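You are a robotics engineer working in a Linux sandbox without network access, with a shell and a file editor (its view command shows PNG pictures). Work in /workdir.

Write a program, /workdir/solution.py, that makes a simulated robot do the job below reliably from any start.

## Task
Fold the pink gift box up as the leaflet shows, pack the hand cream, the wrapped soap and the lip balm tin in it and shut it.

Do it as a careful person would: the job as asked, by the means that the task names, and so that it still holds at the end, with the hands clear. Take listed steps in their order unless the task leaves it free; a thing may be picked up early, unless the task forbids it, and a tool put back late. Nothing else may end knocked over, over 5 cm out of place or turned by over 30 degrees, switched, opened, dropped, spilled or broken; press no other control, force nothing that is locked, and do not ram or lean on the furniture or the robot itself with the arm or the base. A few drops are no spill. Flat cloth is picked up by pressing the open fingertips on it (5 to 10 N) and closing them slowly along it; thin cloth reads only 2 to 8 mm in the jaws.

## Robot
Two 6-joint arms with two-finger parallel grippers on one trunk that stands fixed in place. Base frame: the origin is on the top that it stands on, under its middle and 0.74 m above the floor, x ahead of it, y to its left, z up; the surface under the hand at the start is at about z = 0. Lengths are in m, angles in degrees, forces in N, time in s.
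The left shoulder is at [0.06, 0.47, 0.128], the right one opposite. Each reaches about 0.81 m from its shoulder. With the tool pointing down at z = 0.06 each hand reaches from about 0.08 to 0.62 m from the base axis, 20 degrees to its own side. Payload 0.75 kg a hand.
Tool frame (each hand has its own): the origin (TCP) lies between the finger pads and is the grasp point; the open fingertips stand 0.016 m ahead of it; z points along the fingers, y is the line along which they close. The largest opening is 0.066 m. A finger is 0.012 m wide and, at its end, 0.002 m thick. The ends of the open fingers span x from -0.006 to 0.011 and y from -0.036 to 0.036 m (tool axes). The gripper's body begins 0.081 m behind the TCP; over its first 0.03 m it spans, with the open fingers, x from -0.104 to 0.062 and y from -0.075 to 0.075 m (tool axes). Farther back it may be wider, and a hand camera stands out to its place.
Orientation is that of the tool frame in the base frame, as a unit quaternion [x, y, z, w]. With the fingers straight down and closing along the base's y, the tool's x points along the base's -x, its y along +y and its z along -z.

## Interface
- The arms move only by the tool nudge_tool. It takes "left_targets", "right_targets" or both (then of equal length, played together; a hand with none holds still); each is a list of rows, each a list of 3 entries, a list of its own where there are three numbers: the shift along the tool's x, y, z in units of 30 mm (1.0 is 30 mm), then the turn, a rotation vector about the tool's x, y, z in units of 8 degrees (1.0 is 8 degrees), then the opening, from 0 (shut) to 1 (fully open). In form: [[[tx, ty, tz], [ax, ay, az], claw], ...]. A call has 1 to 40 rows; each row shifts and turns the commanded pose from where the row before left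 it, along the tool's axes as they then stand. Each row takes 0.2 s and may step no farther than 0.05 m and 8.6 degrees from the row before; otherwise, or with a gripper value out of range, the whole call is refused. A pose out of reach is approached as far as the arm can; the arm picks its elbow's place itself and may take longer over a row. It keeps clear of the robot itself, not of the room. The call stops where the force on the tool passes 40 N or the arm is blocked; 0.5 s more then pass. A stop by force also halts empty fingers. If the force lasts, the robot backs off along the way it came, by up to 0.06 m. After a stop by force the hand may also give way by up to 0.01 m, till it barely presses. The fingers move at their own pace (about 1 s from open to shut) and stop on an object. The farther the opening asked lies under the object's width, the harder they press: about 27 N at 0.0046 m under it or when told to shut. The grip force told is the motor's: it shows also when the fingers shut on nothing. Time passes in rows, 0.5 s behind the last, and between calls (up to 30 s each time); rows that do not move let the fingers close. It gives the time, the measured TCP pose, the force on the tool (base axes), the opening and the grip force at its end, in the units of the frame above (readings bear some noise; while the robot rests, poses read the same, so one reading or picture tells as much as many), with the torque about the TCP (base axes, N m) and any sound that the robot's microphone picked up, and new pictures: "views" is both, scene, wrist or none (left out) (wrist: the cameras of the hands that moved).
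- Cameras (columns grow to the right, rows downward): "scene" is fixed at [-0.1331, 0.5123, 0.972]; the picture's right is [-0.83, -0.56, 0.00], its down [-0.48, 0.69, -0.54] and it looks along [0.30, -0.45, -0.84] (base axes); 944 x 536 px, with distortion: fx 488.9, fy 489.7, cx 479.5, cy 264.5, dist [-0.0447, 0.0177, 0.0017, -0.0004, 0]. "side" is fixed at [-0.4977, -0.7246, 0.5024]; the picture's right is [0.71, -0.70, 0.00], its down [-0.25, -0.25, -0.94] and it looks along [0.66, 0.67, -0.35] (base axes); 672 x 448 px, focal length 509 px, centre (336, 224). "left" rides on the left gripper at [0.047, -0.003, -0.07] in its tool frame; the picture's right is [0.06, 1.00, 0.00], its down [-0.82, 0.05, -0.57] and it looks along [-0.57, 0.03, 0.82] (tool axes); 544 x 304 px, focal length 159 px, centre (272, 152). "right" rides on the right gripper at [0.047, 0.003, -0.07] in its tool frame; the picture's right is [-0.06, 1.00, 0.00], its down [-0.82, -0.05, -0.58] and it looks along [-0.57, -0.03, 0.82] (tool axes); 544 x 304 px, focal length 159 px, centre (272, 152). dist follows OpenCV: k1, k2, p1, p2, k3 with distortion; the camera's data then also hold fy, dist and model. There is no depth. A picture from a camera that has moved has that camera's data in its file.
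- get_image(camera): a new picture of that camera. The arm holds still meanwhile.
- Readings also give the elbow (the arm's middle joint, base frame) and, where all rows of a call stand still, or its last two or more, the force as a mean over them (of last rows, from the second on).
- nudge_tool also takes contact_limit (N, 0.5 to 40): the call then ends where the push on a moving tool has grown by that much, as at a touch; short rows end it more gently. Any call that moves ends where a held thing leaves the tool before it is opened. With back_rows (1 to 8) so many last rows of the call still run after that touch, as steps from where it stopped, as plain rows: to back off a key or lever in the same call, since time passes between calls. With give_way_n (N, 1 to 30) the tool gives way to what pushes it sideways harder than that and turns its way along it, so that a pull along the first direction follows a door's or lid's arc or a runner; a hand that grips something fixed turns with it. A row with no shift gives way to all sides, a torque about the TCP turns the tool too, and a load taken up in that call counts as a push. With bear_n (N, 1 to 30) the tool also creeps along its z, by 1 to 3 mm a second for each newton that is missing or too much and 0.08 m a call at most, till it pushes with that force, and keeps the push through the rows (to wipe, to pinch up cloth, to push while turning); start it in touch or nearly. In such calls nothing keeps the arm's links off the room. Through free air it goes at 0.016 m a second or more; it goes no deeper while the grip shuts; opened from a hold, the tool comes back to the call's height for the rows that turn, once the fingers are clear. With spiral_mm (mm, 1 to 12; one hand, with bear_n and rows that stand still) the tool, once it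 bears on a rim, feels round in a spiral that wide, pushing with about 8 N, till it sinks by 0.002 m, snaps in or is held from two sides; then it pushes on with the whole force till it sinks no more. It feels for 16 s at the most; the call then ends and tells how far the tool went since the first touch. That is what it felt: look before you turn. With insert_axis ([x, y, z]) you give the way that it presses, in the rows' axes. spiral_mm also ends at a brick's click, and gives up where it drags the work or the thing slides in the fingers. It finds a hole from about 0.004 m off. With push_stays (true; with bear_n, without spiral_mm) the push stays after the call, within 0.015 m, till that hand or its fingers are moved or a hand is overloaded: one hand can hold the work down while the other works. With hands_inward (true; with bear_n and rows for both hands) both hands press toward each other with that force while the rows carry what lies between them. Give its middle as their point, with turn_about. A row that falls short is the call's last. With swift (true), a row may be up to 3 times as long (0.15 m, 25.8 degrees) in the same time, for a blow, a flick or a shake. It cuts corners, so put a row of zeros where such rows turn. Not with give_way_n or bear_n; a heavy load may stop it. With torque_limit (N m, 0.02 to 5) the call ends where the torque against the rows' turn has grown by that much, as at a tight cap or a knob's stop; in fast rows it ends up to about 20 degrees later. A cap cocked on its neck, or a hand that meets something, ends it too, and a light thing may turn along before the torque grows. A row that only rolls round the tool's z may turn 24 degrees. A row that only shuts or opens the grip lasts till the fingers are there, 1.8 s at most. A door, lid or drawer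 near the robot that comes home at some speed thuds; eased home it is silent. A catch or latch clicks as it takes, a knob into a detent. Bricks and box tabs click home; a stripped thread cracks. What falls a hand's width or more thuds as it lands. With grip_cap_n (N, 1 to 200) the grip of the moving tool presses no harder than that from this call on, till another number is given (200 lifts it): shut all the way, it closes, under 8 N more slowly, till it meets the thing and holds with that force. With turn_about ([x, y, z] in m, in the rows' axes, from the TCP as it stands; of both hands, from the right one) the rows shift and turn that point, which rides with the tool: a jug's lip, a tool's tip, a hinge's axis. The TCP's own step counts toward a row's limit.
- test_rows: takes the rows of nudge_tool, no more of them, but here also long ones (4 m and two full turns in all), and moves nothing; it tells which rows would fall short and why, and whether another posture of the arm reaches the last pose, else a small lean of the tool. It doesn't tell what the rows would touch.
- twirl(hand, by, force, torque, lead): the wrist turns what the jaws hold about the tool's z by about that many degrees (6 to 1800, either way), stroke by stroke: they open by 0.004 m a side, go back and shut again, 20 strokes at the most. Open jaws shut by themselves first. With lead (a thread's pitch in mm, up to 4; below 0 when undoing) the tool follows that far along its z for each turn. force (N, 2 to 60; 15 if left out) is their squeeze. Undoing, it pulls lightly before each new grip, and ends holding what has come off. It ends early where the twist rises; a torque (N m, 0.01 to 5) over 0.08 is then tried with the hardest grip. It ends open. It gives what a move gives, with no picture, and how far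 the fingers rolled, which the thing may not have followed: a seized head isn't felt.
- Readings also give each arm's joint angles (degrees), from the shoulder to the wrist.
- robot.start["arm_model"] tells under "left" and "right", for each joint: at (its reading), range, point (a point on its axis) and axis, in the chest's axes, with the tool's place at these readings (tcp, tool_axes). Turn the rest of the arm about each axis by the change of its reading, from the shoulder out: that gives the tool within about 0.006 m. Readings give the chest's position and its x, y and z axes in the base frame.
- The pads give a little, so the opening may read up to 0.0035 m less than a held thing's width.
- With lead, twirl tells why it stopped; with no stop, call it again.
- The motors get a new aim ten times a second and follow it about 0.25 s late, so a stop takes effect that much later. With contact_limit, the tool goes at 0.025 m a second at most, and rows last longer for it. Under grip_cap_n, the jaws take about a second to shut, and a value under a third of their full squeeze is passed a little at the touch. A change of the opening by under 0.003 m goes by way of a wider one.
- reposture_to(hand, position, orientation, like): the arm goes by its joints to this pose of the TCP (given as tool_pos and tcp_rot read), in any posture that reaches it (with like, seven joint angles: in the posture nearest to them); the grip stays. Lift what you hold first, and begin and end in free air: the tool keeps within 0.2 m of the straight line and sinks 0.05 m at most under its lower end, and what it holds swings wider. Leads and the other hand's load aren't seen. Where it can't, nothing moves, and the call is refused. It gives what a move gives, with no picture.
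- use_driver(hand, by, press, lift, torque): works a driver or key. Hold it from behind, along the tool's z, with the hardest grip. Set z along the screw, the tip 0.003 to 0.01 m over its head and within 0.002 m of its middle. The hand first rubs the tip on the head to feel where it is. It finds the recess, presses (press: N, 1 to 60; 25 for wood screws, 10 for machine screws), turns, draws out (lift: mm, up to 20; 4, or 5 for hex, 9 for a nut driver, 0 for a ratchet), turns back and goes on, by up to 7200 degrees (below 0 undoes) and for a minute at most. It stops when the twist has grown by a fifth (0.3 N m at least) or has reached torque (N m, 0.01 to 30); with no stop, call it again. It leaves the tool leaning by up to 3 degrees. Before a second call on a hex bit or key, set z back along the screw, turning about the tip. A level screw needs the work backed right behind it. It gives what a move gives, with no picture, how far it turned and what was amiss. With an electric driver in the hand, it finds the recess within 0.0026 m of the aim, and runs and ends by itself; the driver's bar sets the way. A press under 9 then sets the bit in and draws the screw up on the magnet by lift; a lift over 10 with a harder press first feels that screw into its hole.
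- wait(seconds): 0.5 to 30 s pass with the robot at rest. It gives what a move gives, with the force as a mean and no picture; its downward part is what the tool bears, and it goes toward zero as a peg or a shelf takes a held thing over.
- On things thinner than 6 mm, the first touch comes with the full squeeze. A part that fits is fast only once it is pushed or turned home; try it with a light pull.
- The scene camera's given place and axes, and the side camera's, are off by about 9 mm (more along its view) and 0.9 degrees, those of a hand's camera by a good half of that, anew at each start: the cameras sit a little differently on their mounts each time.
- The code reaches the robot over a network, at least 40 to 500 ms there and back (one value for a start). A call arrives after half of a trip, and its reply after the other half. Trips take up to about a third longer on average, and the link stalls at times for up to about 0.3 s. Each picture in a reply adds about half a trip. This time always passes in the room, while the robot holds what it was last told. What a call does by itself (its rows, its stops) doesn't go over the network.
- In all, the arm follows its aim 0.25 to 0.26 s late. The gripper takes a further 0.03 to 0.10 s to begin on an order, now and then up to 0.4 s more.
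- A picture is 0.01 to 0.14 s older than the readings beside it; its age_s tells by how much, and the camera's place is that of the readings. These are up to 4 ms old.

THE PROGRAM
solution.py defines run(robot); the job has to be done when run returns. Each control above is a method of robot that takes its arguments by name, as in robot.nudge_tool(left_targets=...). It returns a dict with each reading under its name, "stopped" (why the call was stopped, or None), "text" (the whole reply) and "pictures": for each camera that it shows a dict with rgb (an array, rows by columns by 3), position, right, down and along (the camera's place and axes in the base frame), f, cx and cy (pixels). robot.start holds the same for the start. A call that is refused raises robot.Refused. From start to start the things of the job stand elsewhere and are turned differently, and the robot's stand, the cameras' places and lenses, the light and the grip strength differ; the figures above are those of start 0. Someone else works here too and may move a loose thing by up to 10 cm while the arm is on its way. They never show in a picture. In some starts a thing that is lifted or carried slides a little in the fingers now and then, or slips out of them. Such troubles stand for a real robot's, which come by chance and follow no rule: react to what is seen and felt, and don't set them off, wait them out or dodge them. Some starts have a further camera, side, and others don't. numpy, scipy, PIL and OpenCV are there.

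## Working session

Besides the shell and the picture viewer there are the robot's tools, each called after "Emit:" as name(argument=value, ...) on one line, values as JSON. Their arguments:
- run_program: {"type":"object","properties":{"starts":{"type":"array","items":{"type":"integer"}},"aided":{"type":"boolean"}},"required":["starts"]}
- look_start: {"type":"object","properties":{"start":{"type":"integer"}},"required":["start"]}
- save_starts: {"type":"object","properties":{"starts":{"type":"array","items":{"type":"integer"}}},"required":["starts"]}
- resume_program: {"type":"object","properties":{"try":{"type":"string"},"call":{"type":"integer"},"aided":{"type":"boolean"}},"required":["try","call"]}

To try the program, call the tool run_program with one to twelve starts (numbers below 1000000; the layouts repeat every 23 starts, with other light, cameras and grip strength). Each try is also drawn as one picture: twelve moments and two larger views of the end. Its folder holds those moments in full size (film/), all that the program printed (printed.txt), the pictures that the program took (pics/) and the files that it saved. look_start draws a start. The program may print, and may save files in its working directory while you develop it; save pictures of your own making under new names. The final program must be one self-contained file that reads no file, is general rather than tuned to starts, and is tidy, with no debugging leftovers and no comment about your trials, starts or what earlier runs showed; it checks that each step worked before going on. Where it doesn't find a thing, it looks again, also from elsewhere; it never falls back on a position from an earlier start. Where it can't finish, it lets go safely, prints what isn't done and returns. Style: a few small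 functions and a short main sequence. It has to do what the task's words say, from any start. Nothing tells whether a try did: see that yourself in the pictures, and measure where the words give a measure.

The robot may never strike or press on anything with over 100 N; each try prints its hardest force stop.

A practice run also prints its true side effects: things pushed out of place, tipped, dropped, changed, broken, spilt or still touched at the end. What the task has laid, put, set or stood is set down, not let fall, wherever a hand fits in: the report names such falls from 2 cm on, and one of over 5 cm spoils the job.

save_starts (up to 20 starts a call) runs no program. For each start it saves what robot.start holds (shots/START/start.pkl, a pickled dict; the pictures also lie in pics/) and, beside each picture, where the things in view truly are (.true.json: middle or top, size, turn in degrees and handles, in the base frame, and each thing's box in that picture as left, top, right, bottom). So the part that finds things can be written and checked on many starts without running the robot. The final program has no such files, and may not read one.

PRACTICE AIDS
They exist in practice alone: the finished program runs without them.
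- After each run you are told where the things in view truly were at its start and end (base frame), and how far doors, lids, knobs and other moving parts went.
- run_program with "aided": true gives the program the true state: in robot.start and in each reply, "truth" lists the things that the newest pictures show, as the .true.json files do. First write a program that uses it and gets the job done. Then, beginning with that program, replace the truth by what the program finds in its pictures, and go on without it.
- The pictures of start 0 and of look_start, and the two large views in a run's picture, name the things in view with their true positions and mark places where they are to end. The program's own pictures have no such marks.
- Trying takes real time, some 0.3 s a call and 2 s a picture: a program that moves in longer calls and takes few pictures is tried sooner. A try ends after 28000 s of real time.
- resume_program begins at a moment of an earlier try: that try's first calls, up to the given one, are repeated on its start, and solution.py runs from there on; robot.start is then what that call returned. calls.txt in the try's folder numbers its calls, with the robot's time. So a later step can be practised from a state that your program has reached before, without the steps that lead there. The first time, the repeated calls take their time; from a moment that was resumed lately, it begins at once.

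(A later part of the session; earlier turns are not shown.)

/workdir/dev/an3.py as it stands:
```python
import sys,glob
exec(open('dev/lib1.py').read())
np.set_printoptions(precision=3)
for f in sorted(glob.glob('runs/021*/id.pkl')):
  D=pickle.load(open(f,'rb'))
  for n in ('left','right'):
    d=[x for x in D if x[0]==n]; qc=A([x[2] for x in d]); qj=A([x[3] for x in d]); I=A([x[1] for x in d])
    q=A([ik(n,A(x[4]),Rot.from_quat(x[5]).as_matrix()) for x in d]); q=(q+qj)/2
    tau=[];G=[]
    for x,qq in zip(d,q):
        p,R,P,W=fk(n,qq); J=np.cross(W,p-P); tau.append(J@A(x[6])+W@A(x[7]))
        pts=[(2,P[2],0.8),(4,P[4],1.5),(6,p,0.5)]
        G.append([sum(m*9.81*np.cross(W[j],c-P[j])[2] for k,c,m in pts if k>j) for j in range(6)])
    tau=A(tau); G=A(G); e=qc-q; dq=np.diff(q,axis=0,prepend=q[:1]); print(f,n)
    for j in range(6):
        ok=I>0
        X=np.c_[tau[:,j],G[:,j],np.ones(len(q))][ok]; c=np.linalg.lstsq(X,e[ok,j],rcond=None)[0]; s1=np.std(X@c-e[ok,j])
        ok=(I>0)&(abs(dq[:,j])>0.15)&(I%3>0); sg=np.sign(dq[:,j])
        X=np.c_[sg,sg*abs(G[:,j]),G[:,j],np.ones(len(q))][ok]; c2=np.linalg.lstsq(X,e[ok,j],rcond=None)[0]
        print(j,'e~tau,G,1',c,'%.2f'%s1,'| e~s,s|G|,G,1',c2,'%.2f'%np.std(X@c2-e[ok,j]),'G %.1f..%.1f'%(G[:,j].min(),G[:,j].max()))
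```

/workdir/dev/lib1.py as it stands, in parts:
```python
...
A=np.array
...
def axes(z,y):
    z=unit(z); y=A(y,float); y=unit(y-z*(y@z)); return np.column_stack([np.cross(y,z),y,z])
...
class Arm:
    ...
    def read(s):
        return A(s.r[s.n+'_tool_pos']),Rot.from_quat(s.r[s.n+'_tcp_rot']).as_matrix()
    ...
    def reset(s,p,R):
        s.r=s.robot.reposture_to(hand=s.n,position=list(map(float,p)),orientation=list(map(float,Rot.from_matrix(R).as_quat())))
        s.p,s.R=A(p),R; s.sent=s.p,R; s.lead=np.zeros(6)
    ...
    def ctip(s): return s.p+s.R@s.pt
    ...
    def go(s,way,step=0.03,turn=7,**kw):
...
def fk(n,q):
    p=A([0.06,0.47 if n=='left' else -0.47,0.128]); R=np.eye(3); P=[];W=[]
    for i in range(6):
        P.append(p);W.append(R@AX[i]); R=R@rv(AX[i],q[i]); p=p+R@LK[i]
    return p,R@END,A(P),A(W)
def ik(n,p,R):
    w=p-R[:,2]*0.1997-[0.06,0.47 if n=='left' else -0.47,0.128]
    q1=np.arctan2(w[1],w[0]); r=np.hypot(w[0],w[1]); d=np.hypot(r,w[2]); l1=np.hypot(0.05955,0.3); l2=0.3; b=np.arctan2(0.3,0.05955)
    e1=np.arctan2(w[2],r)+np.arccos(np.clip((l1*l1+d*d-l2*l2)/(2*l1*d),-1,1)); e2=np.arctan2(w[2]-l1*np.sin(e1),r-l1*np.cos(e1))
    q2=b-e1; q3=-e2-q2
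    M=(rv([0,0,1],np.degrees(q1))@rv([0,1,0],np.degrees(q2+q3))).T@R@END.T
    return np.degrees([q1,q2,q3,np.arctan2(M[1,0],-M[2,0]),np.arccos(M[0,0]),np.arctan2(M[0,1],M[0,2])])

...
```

View /workdir/t.png

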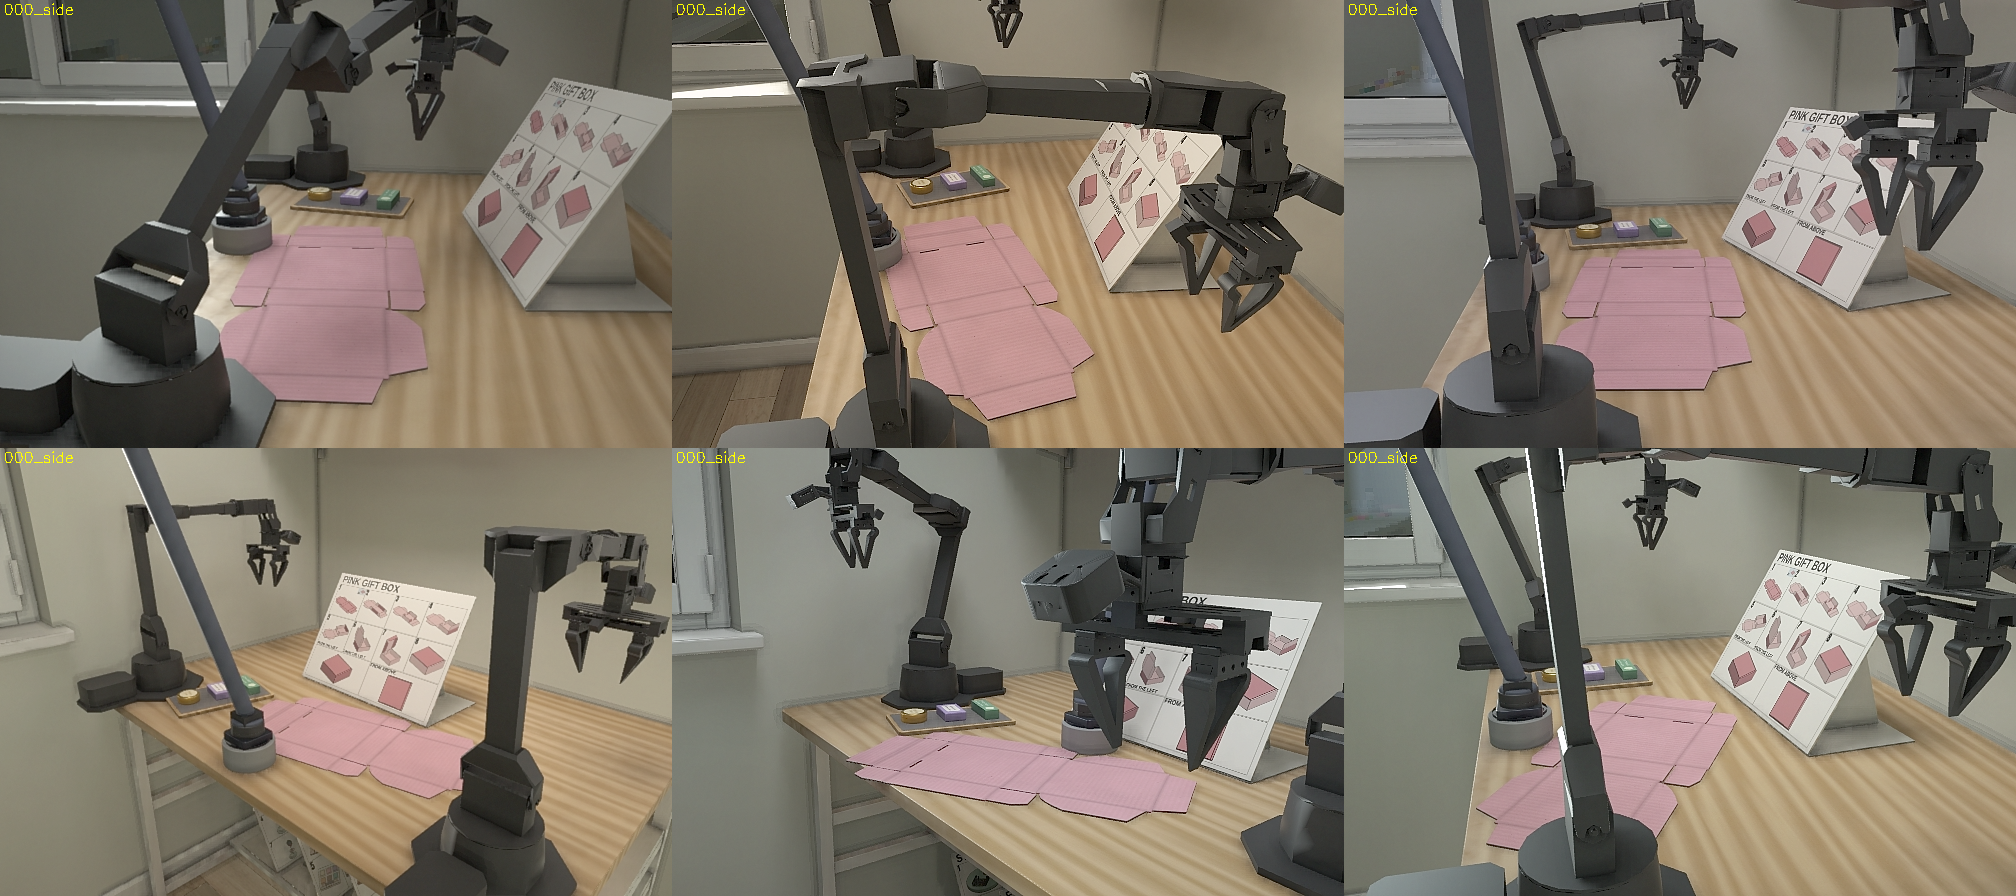

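```bash
cd /workdir && sed -i "s/d=\[x for x in D if x\[0\]==n\];/d=[x for x in D if x[0]==n][30:120];/" dev/an3.py && python3 dev/an3.py
```

```text
runs/021_start3/id.pkl left
0 e~tau,G,1 [-0.084  0.    -0.026] 0.18 | e~s,s|G|,G,1 [ 0.15   0.     0.    -0.019] 0.11 G 0.0..0.0
1 e~tau,G,1 [-1.042  0.082 -0.184] 0.83 | e~s,s|G|,G,1 [ 0.711  0.045  0.118 -0.221] 0.14 G -11.9..-6.9
2 e~tau,G,1 [-0.455  0.06   0.019] 0.29 | e~s,s|G|,G,1 [ 1.041 -0.104 -0.02  -0.463] 0.20 G -6.1..-5.0
3 e~tau,G,1 [-0.57   0.036 -0.008] 0.20 | e~s,s|G|,G,1 [0.124 0.028 0.144 0.001] 0.15 G -0.4..0.2
4 e~tau,G,1 [-0.095  1.416  0.127] 0.25 | e~s,s|G|,G,1 [0.043 0.74  1.011 0.095] 0.20 G -0.3..0.1
5 e~tau,G,1 [-0.682  0.    -0.07 ] 0.30 | e~s,s|G|,G,1 [ 0.193  0.     0.    -0.06 ] 0.25 G -0.0..0.0
runs/021_start3/id.pkl right
0 e~tau,G,1 [-0.197  0.    -0.063] 0.18 | e~s,s|G|,G,1 [ 0.122  0.     0.    -0.051] 0.14 G 0.0..0.0
1 e~tau,G,1 [-0.81   0.077 -0.303] 0.76 | e~s,s|G|,G,1 [ 0.542  0.061  0.133 -0.034] 0.12 G -9.2..-2.9
2 e~tau,G,1 [-0.466  0.251  1.062] 0.19 | e~s,s|G|,G,1 [ 0.314  0.012  0.011 -0.27 ] 0.13 G -6.1..-5.3
3 e~tau,G,1 [ 0.134  1.257 -0.119] 0.27 | e~s,s|G|,G,1 [ 0.213 -0.014  0.82  -0.041] 0.17 G -0.0..0.5
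4 e~tau,G,1 [0.023 0.929 0.072] 0.25 | e~s,s|G|,G,1 [0.188 0.03  0.367 0.022] 0.16 G -0.3..0.2
5 e~tau,G,1 [-0.742  0.    -0.065] 0.31 | e~s,s|G|,G,1 [ 0.188  0.    -0.    -0.053] 0.26 G -0.0..0.0
runs/021_start5/id.pkl left
0 e~tau,G,1 [-0.222  0.    -0.019] 0.20 | e~s,s|G|,G,1 [ 0.196  0.     0.    -0.008] 0.11 G 0.0..0.0
1 e~tau,G,1 [-1.192  0.095 -0.018] 0.82 | e~s,s|G|,G,1 [ 0.599  0.055  0.131 -0.048] 0.14 G -11.9..-6.9
2 e~tau,G,1 [-0.43  -0.091 -0.831] 0.25 | e~s,s|G|,G,1 [ 1.673 -0.229 -0.192 -1.43 ] 0.19 G -6.1..-5.0
3 e~tau,G,1 [ 0.059  0.297 -0.073] 0.19 | e~s,s|G|,G,1 [ 0.11   0.078  0.318 -0.078] 0.15 G -0.4..0.2
4 e~tau,G,1 [-0.192  1.306  0.12 ] 0.28 | e~s,s|G|,G,1 [ 0.194 -0.135  1.172  0.052] 0.21 G -0.3..0.1
5 e~tau,G,1 [-1.381  0.     0.02 ] 0.28 | e~s,s|G|,G,1 [ 0.218 -0.     0.     0.041] 0.18 G -0.0..0.0
runs/021_start5/id.pkl right
0 e~tau,G,1 [-0.255  0.    -0.101] 0.21 | e~s,s|G|,G,1 [ 0.122  0.     0.    -0.106] 0.18 G 0.0..0.0
1 e~tau,G,1 [-0.947  0.057 -0.341] 0.73 | e~s,s|G|,G,1 [ 0.468  0.064  0.126 -0.047] 0.13 G -9.2..-2.9
2 e~tau,G,1 [-0.466  0.251  1.041] 0.22 | e~s,s|G|,G,1 [ 0.785 -0.07   0.127  0.298] 0.11 G -6.1..-5.3
3 e~tau,G,1 [-0.412  0.824  0.004] 0.23 | e~s,s|G|,G,1 [ 0.179 -0.179  0.57   0.076] 0.17 G -0.0..0.5
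4 e~tau,G,1 [-0.14   0.718  0.093] 0.33 | e~s,s|G|,G,1 [ 0.37  -0.524  0.113  0.031] 0.14 G -0.4..0.2
5 e~tau,G,1 [-0.873  0.    -0.078] 0.29 | e~s,s|G|,G,1 [ 0.121  0.    -0.    -0.096] 0.26 G -0.0..0.0
runs/021_start8/id.pkl left
0 e~tau,G,1 [-0.03  0.   -0.03] 0.17 | e~s,s|G|,G,1 [ 0.132  0.     0.    -0.025] 0.12 G 0.0..0.0
1 e~tau,G,1 [-1.04   0.108  0.103] 0.79 | e~s,s|G|,G,1 [0.429 0.063 0.158 0.198] 0.12 G -11.9..-6.8
2 e~tau,G,1 [-0.432  0.024 -0.189] 0.28 | e~s,s|G|,G,1 [ 0.541 -0.024 -0.302 -2.008] 0.20 G -6.0..-5.0
3 e~tau,G,1 [-0.365  0.109 -0.021] 0.24 | e~s,s|G|,G,1 [ 0.147  0.091  0.155 -0.042] 0.19 G -0.4..0.2
4 e~tau,G,1 [-0.116  1.179  0.086] 0.28 | e~s,s|G|,G,1 [ 0.275 -0.738  1.372  0.021] 0.17 G -0.3..0.1
5 e~tau,G,1 [-2.159  0.    -0.051] 0.27 | e~s,s|G|,G,1 [ 0.12   0.    -0.    -0.038] 0.25 G -0.0..0.0
runs/021_start8/id.pkl right
0 e~tau,G,1 [-0.311  0.    -0.082] 0.21 | e~s,s|G|,G,1 [ 0.201  0.     0.    -0.05 ] 0.14 G 0.0..0.0
1 e~tau,G,1 [-0.622  0.065 -0.296] 0.73 | e~s,s|G|,G,1 [ 0.329  0.083  0.111 -0.108] 0.13 G -9.2..-2.9
2 e~tau,G,1 [-0.477  0.323  1.47 ] 0.22 | e~s,s|G|,G,1 [ 1.155 -0.132  0.128  0.347] 0.14 G -6.1..-5.3
3 e~tau,G,1 [-0.345  0.862 -0.034] 0.27 | e~s,s|G|,G,1 [ 0.151  0.123  0.778 -0.028] 0.23 G -0.0..0.5
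4 e~tau,G,1 [-0.081  0.714  0.072] 0.26 | e~s,s|G|,G,1 [ 0.254 -0.486  0.486  0.02 ] 0.18 G -0.3..0.2
5 e~tau,G,1 [ 2.324  0.    -0.025] 0.28 | e~s,s|G|,G,1 [ 0.08   0.     0.    -0.036] 0.29 G -0.0..0.0
```

```bash
cd /workdir && cat > dev/plot.py <<'EOF'
import cv2,numpy as np
def plot(series,title='',w=400,h=300,lines=False):
    im=np.full((h,w,3),255,np.uint8); X=np.concatenate([s[0] for s in series]); Y=np.concatenate([s[1] for s in series])
    x0,x1,y0,y1=X.min(),X.max()+1e-9,Y.min(),Y.max()+1e-9
    f=lambda x,y:(int(10+(x-x0)/(x1-x0)*(w-20)),int(h-10-(y-y0)/(y1-y0)*(h-40)))
    if y0<0<y1: cv2.line(im,f(x0,0),f(x1,0),(200,200,200))
    if x0<0<x1: cv2.line(im,f(0,y0),f(0,y1),(200,200,200))
    C=[(255,0,0),(0,0,255),(0,160,0),(0,0,0),(200,0,200),(0,160,200)]
    for k,(x,y) in enumerate(series):
        P=[f(a,b) for a,b in zip(x,y)]
        for p in P: cv2.circle(im,p,2,C[k%6],-1)
        if lines: cv2.polylines(im,[np.array(P)],False,C[k%6])
    cv2.putText(im,'%s x %.2f..%.2f y %.2f..%.2f'%(title,x0,x1,y0,y1),(3,14),0,0.42,(0,0,0)); cv2.rectangle(im,(0,0),(w-1,h-1),(0,0,0))
    return im
def save(ims,cols,f='/workdir/t.png'):
    ims=list(ims)
    while len(ims)%cols: ims.append(ims[0]*0)
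    cv2.imwrite(f,np.vstack([np.hstack(ims[i:i+cols]) for i in range(0,len(ims),cols)]))
EOF
cat > /tmp/a.py <<'EOF'
exec(open('dev/lib1.py').read()); exec(open('dev/plot.py').read())
D=pickle.load(open('runs/021_start5/id.pkl','rb')); n='left'
d=[x for x in D if x[0]==n][30:120]; qc=A([x[2] for x in d]); q=A([x[3] for x in d]); I=A([x[1] for x in d])
qp=A([ik(n,A(x[4]),Rot.from_quat(x[5]).as_matrix()) for x in d]); print(np.std(qp-q,axis=0)*100)
tau=[]
for x,qq in zip(d,q):
    p,R,P,W=fk(n,qq); J=np.cross(W,p-P); tau.append(J@A(x[6])+W@A(x[7]))
tau=A(tau); e=qc-q; dq=np.diff(qc,axis=0,prepend=qc[:1]); dq[I==0]=0
save([plot([(tau[I%3==k,j],e[I%3==k,j]) for k in range(3)],'e/tau %d'%j) for j in range(6)]+[plot([(dq[I%3==k,j],e[I%3==k,j]) for k in range(3)],'e/dq %d'%j) for j in range(6)],3)
EOF
python3 /tmp/a.py
```

```text
[4.4 4.  6.4 7.5 7.2 8.6]
```

View /workdir/t.png

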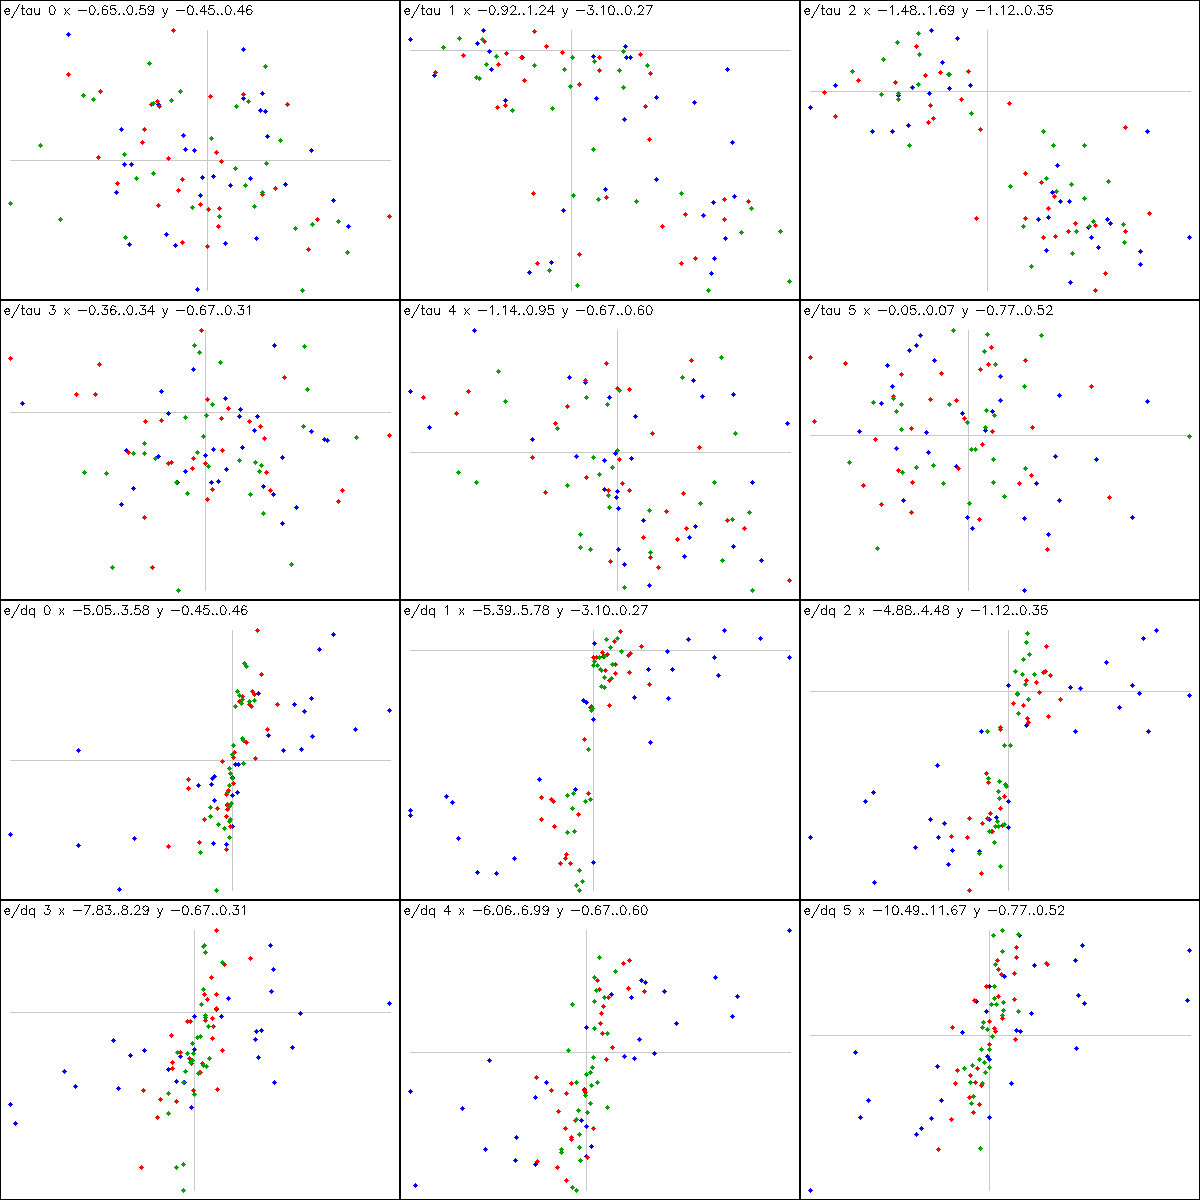

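```bash
cd /workdir && cat > dev/lay.py <<'EOF'
import json,glob,numpy as np,cv2
A=np.array
H=[(0,-196.5),(76.5,-200),(80,-146),(121,-145.5),(131.3,-126),(132.7,82),(131.3,120.5),(121,139.5),(85,139.5),(88,146),(110,171),(120,188.5),(120,276),(78,293),(72,299),(60.5,342)]
O=A(H+[(-x,y) for x,y in H[::-1]])/1000
def R(d): d=np.radians(d); return A([[np.cos(d),-np.sin(d)],[np.sin(d),np.cos(d)]])
def truth(i):
    T={}
    for f in glob.glob(f'shots/{i}/pics/*.true.json'):
        d=json.load(open(f))
        for t in (d if isinstance(d,list) else d['things']): T[t['name']]=t
    return T
if __name__=='__main__':
  ims=[]
  for i in range(23):
    T=truth(i); im=np.full((330,250,3),255,np.uint8); px=lambda P:np.int32(A(P)*[300,-300]+[70,165])
    b=T['pink gift box inside']; cv2.fillPoly(im,[px(O@R(b['yaw']).T+b['top'][:2])],(200,170,240))
    for k,t in T.items():
        if 'pink' not in k and 'size' in t: cv2.polylines(im,[px(A([[1,1],[1,-1],[-1,-1],[-1,1]])*t['size'][:2]/2@R(t['yaw']).T+t['centre'][:2])],True,(0,0,0))
    for c,r in (((0,0),12),((0.06,0.47),30),((0.06,-0.47),30)): cv2.circle(im,tuple(map(int,px(c))),r,(90,90,90),1)
    s=1 if abs(b['yaw'])>90 else -1
    cv2.polylines(im,[px(O*[1,-s]+[0.2,-0.04*s])],True,(255,0,0)); cv2.putText(im,str(i),(3,15),0,0.5,(0,0,255)); ims.append(im)
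  ims.append(im*0); cv2.imwrite('t.png',np.vstack([np.hstack(ims[i:i+8]) for i in (0,8,16)]))
EOF
python3 dev/lay.py
```

```text
(no output)
```

View /workdir/t.png

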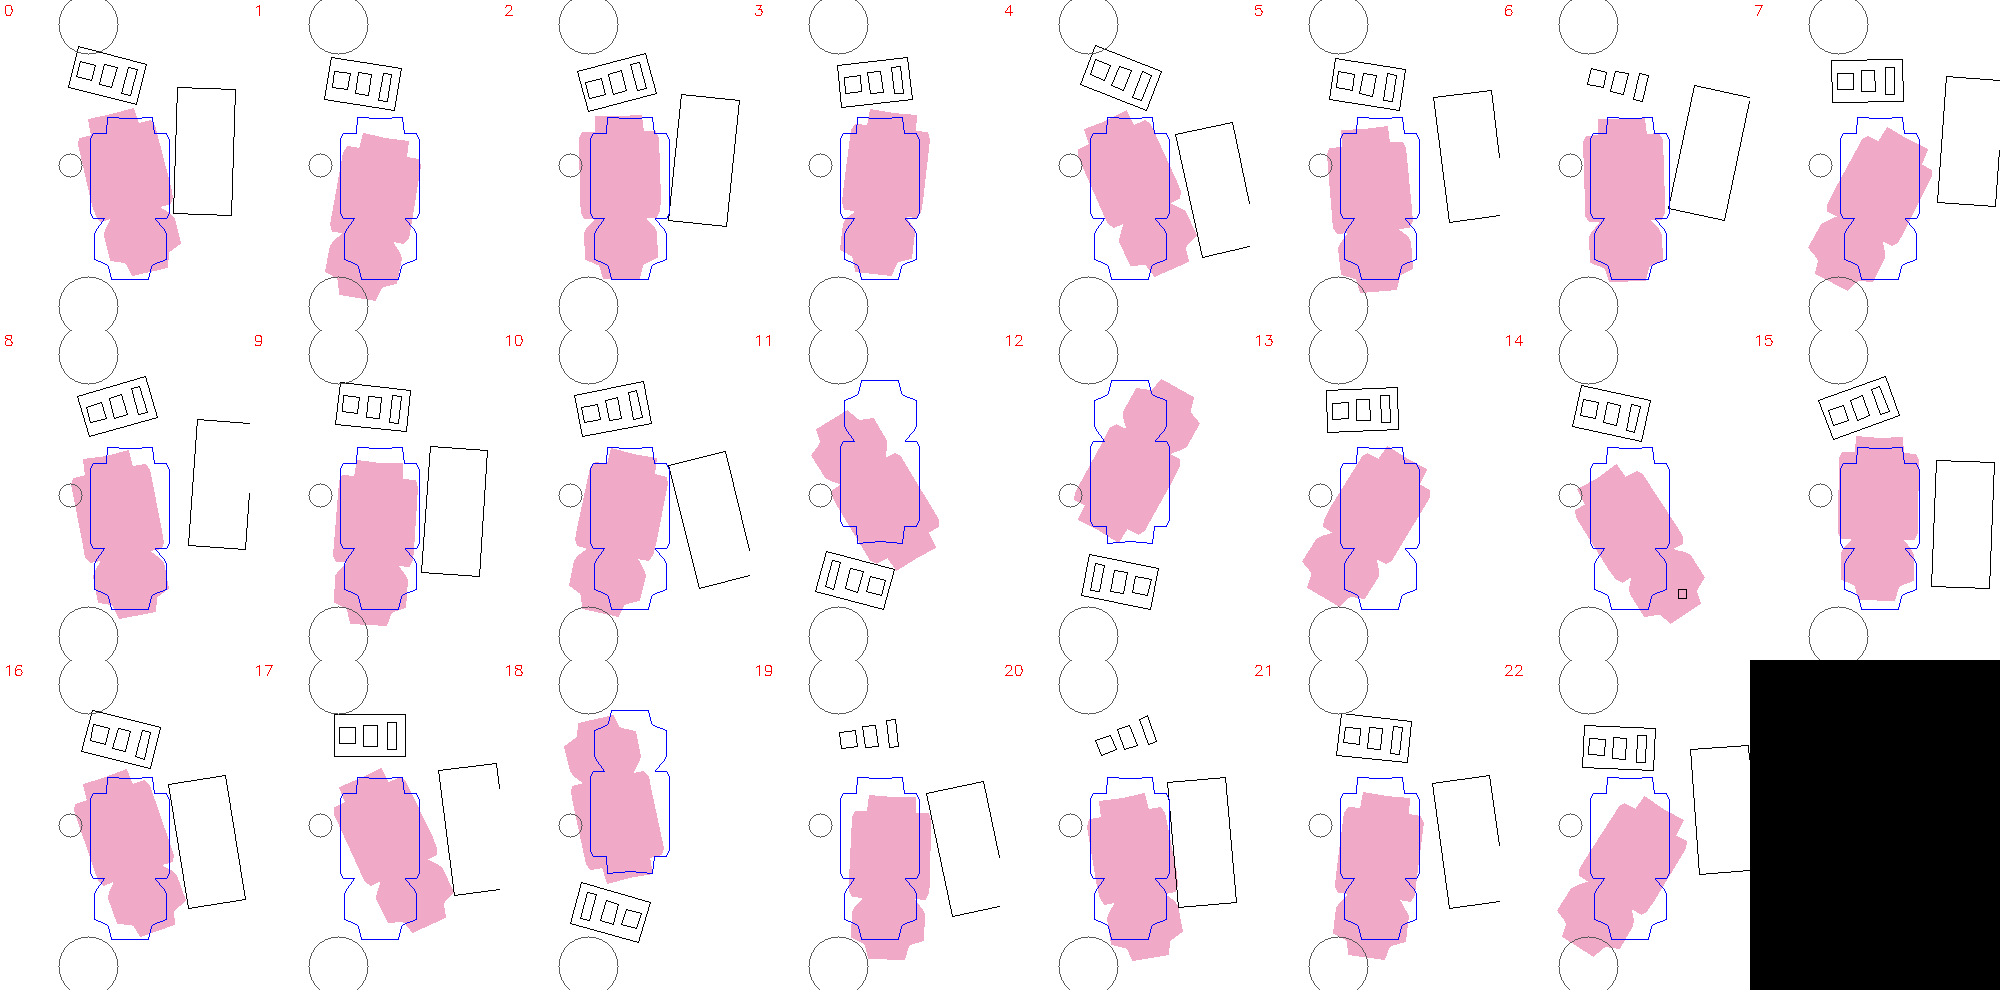

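```bash
cd /workdir && cat > /tmp/a.py <<'EOF'
import pickle,numpy as np,cv2
A=np.array
def proj(c,P):
    R=A([c['right'],c['down'],c['along']]); X=(A(P)-c['position'])@R.T
    K=A([[c['f'],0,c['cx']],[0,c.get('fy',c['f']),c['cy']],[0,0,1.]])
    return cv2.projectPoints(X,np.zeros(3),np.zeros(3),K,A(c.get('dist',[0]*5),float))[0][:,0]
ims=[]
for i,cam in [(5,'scene'),(8,'scene'),(12,'scene'),(18,'side'),(2,'side'),(11,'scene'),(8,'side'),(9,'scene')]:
    c=pickle.load(open(f'shots/{i}/start.pkl','rb'))['pictures'][cam]; im=cv2.resize(c['rgb'][:,:,::-1].copy(),None,fx=2,fy=2,interpolation=cv2.INTER_CUBIC)
    t=np.linspace(0,6.28,30); cv2.polylines(im,[np.int32(2*proj(c,np.c_[0.04*np.cos(t),0.04*np.sin(t),0*t]))],True,(0,255,0))
    for z in np.arange(0,0.4,0.05): cv2.circle(im,tuple(map(int,2*proj(c,[[0,0,z]])[0])),2,(0,255,255),-1)
    u,v=np.int32(2*proj(c,[[0,0,0.]])[0]); im=cv2.copyMakeBorder(im,400,400,400,400,0); ims.append(im[v+50:v+500,u+190:u+610])
cv2.imwrite('t.png',np.vstack([np.hstack(ims[:4]),np.hstack(ims[4:])]))
EOF
python3 /tmp/a.py
```

```text
(no output)
```

View /workdir/t.png

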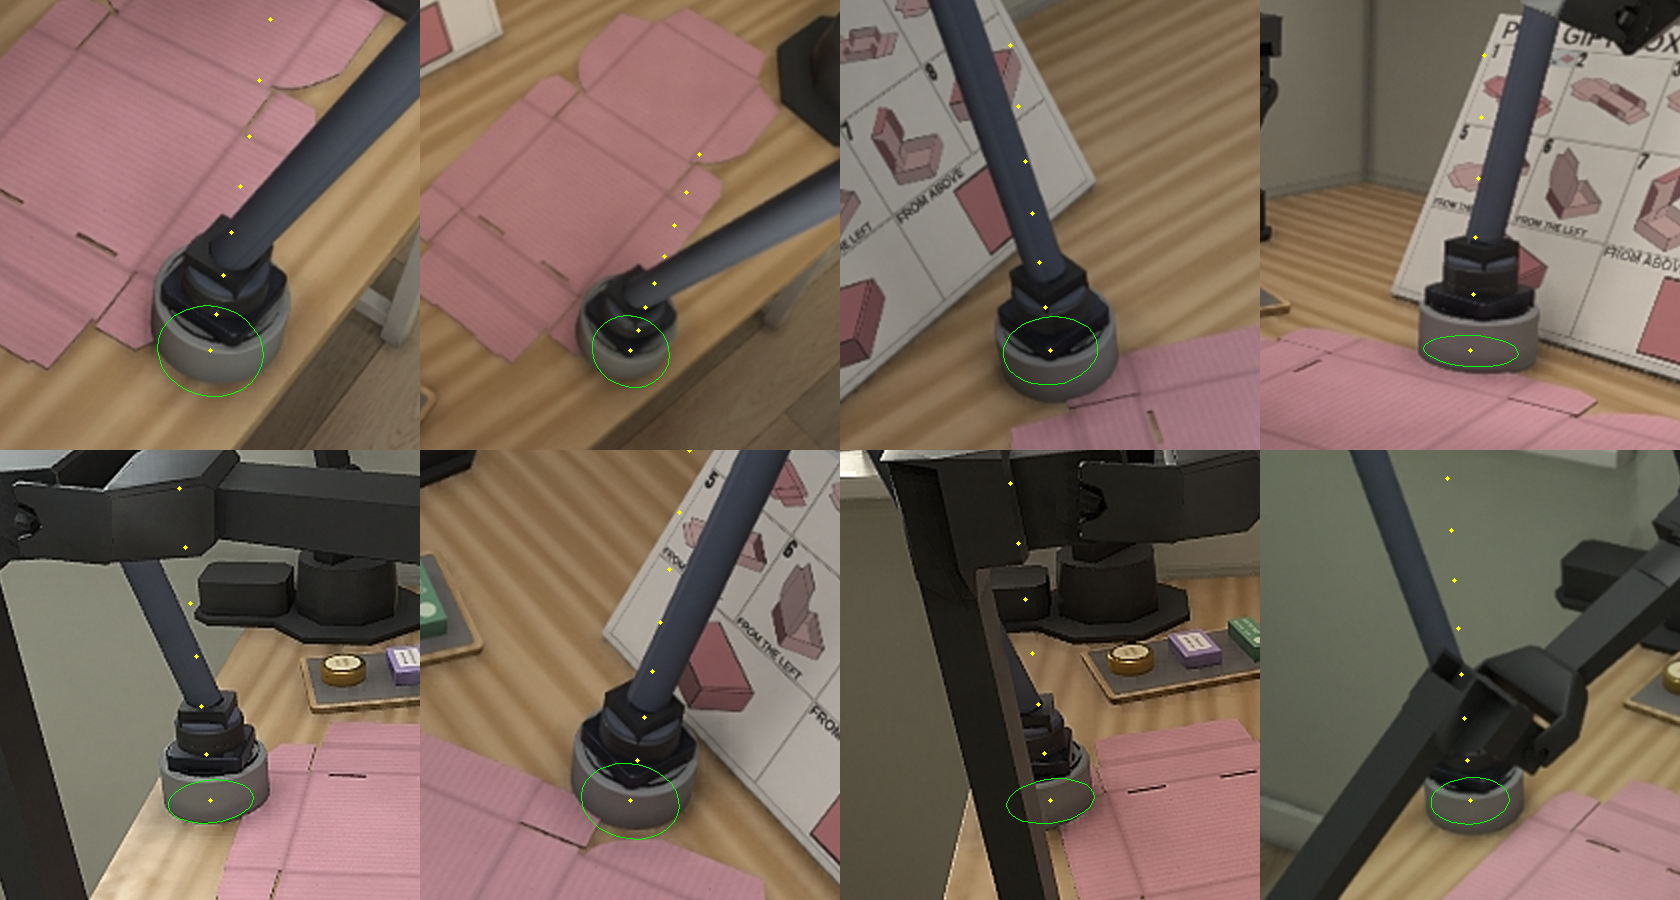

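```bash
cd /workdir && cat > dev/e5.py <<'EOF'
def run(robot):
    L,R=Arm(robot,'left'),Arm(robot,'right'); out=[]
    R.reset([0.22,-0.17,0.15],axes([0,0,-1],[-1,0,0]))
    L.reset([0.22,-0.05,0.17],axes([0,-np.cos(0.607),-np.sin(0.607)],[1,0,0]))
    for y,g in (([-1,0,0],1),([-1,0,0],0),([0,1,0],0)):
        R.go([(R.ctip(),axes([0,0,-1],y),g)]); R.go([(R.ctip(),)]*5); out.append((R.read(),robot.get_image(camera='left')['pictures']['left']))
    pickle.dump(out,open('g.pkl','wb'))
EOF
cat dev/lib1.py dev/e5.py > solution.py
```

```text
(no output)
```

Emit:
run_program(starts=[5], aided=true)

```text
start 5: the program ran to its end; ended at 17 s after 11 calls; force stops 0; side effects: none; picture: runs/023_start5/film.png
truly, at the start (base frame, m): pink gift box middle [0.166, -0.078, 0.002], turned -175.0 degrees; hand cream middle [0.233, 0.257, 0.019], turned -99.0 degrees; pink gift box inside top [0.166, -0.079, 0.003], turned -175.0 degrees; wrapped soap middle [0.16, 0.268, 0.019], turned -99.0 degrees; lip balm tin middle [0.085, 0.28, 0.019], turned -99.0 degrees; pink gift box left front ear middle [0.264, 0.043, 0.002], turned to -0.0 degrees (shut 90.0, open 0.0); pink gift box left side middle [0.273, -0.069, 0.002], turned to -0.0 degrees (shut 90.0, open 0.0); gift box leaflet middle [0.501, 0.029, 0.133], turned -83.0 degrees; pink gift box front wall middle [0.157, 0.034, 0.002], turned to -0.0 degrees (shut 90.0, open 0.0); pink gift box wall top middle [0.155, 0.063, 0.002], turned to -0.0 degrees (shut 90.0, open 0.0); pink gift box inner wall middle [0.153, 0.091, 0.002], turned to -0.0 degrees (shut 90.0, open 0.0); pink gift box left back ear middle [0.282, -0.181, 0.002], turned to 0.0 degrees (shut 90.0, open 0.0); pink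 gift box back wall middle [0.175, -0.19, 0.002], turned to -0.0 degrees (shut 90.0, open 0.0); pink gift box right front ear middle [0.05, 0.026, 0.002], turned to -0.0 degrees (shut 90.0, open 0.0); pink gift box right side middle [0.059, -0.086, 0.002], turned to -0.0 degrees (shut 90.0, open 0.0); gift goods board middle [0.158, 0.268, 0.005], turned -99.0 degrees
truly, at the end (base frame, m): pink gift box middle [0.166, -0.078, 0.002], turned -175.0 degrees; hand cream middle [0.233, 0.257, 0.019], turned -99.0 degrees; pink gift box inside top [0.166, -0.079, 0.003], turned -175.0 degrees; wrapped soap middle [0.16, 0.268, 0.019], turned -99.0 degrees; lip balm tin middle [0.085, 0.28, 0.019], turned -99.0 degrees; pink gift box back wall middle [0.175, -0.19, 0.002], turned to -0.0 degrees (shut 90.0, open 0.0); pink gift box left back ear middle [0.282, -0.181, 0.002], turned to 0.0 degrees (shut 90.0, open 0.0); pink gift box left side middle [0.273, -0.069, 0.002], turned to -0.0 degrees (shut 90.0, open 0.0); pink gift box left front ear middle [0.264, 0.043, 0.002], turned to -0.0 degrees (shut 90.0, open 0.0); pink gift box front wall middle [0.157, 0.034, 0.002], turned to -0.0 degrees (shut 90.0, open 0.0); pink gift box lid middle [0.183, -0.296, 0.002], turned to 0.0 degrees (shut 90.0, open 0.0); pink gift box left lid wing middle [0.28, -0.292, 0.002], turned to 0.0 degrees (shut 90.0, open 0.0); pink gift box wall top middle [0.155, 0.063, 0.002], turned to -0.0 degrees (shut 90.0, open 0.0); pink gift box right back ear middle [0.068, -0.198, 0.002], turned to 0.0 degrees (shut 90.0, open 0.0); pink gift box inner wall middle [0.153, 0.091, 0.002], turned to -0.0 degrees (shut 90.0, open 0.0); pink gift box right side middle [0.059, -0.086, 0.002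], turned to -0.0 degrees (shut 90.0, open 0.0)
truly, parts that move: pink gift box left front ear turns from 90 (shut) to 0 (open) degrees: -0 at the start, -0 to -0 on the way, -0 at the end; pink gift box left side turns from 90 (shut) to 0 (open) degrees: -0 at the start, -0 to -0 on the way, -0 at the end; pink gift box front wall turns from 90 (shut) to 0 (open) degrees: -0 at the start, -0 to -0 on the way, -0 at the end; pink gift box wall top turns from 90 (shut) to 0 (open) degrees: -0 at the start, -0 to -0 on the way, -0 at the end; pink gift box inner wall turns from 90 (shut) to 0 (open) degrees: -0 at the start, -0 to -0 on the way, -0 at the end; pink gift box left back ear turns from 90 (shut) to 0 (open) degrees: 0 at the start, 0 to 0 on the way, 0 at the end; pink gift box back wall turns from 90 (shut) to 0 (open) degrees: -0 at the start, -0 to -0 on the way, -0 at the end; pink gift box right front ear turns from 90 (shut) to 0 (open) degrees: -0 at the start, -0 to -0 on the way, -0 at the end
```

```bash
cd /workdir && cat > /tmp/a.py <<'EOF'
import pickle,numpy as np,cv2,glob
A=np.array
ims=[]
for k,((p,R),c) in enumerate(pickle.load(open(sorted(glob.glob('runs/*/g.pkl'))[-1],'rb'))):
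    u,z=np.meshgrid(np.arange(-120,100,1/3),np.arange(-200,40,1/3))
    P=p+(u[...,None]*R[:,1 if k<2 else 0]+z[...,None]*R[:,2])/1000
    X=(P-c['position'])@A([c['right'],c['down'],c['along']]).T
    im=cv2.remap(c['rgb'][:,:,::-1].copy(),np.float32(X[...,0]/X[...,2]*c['f']+c['cx']-.5),np.float32(X[...,1]/X[...,2]*c['f']+c['cy']-.5),cv2.INTER_CUBIC)
    im=(255*(im/255.)**0.6).astype(np.uint8)
    for a in range(-120,100,20):
        for b in range(-200,40,20): cv2.circle(im,((a+120)*3,(b+200)*3),2 if a and b else 3,(0,255,255) if a and b else (0,0,255),-1)
    ims.append(im)
cv2.imwrite('t.png',np.hstack(ims))
EOF
python3 /tmp/a.py
```

```text
(no output)
```

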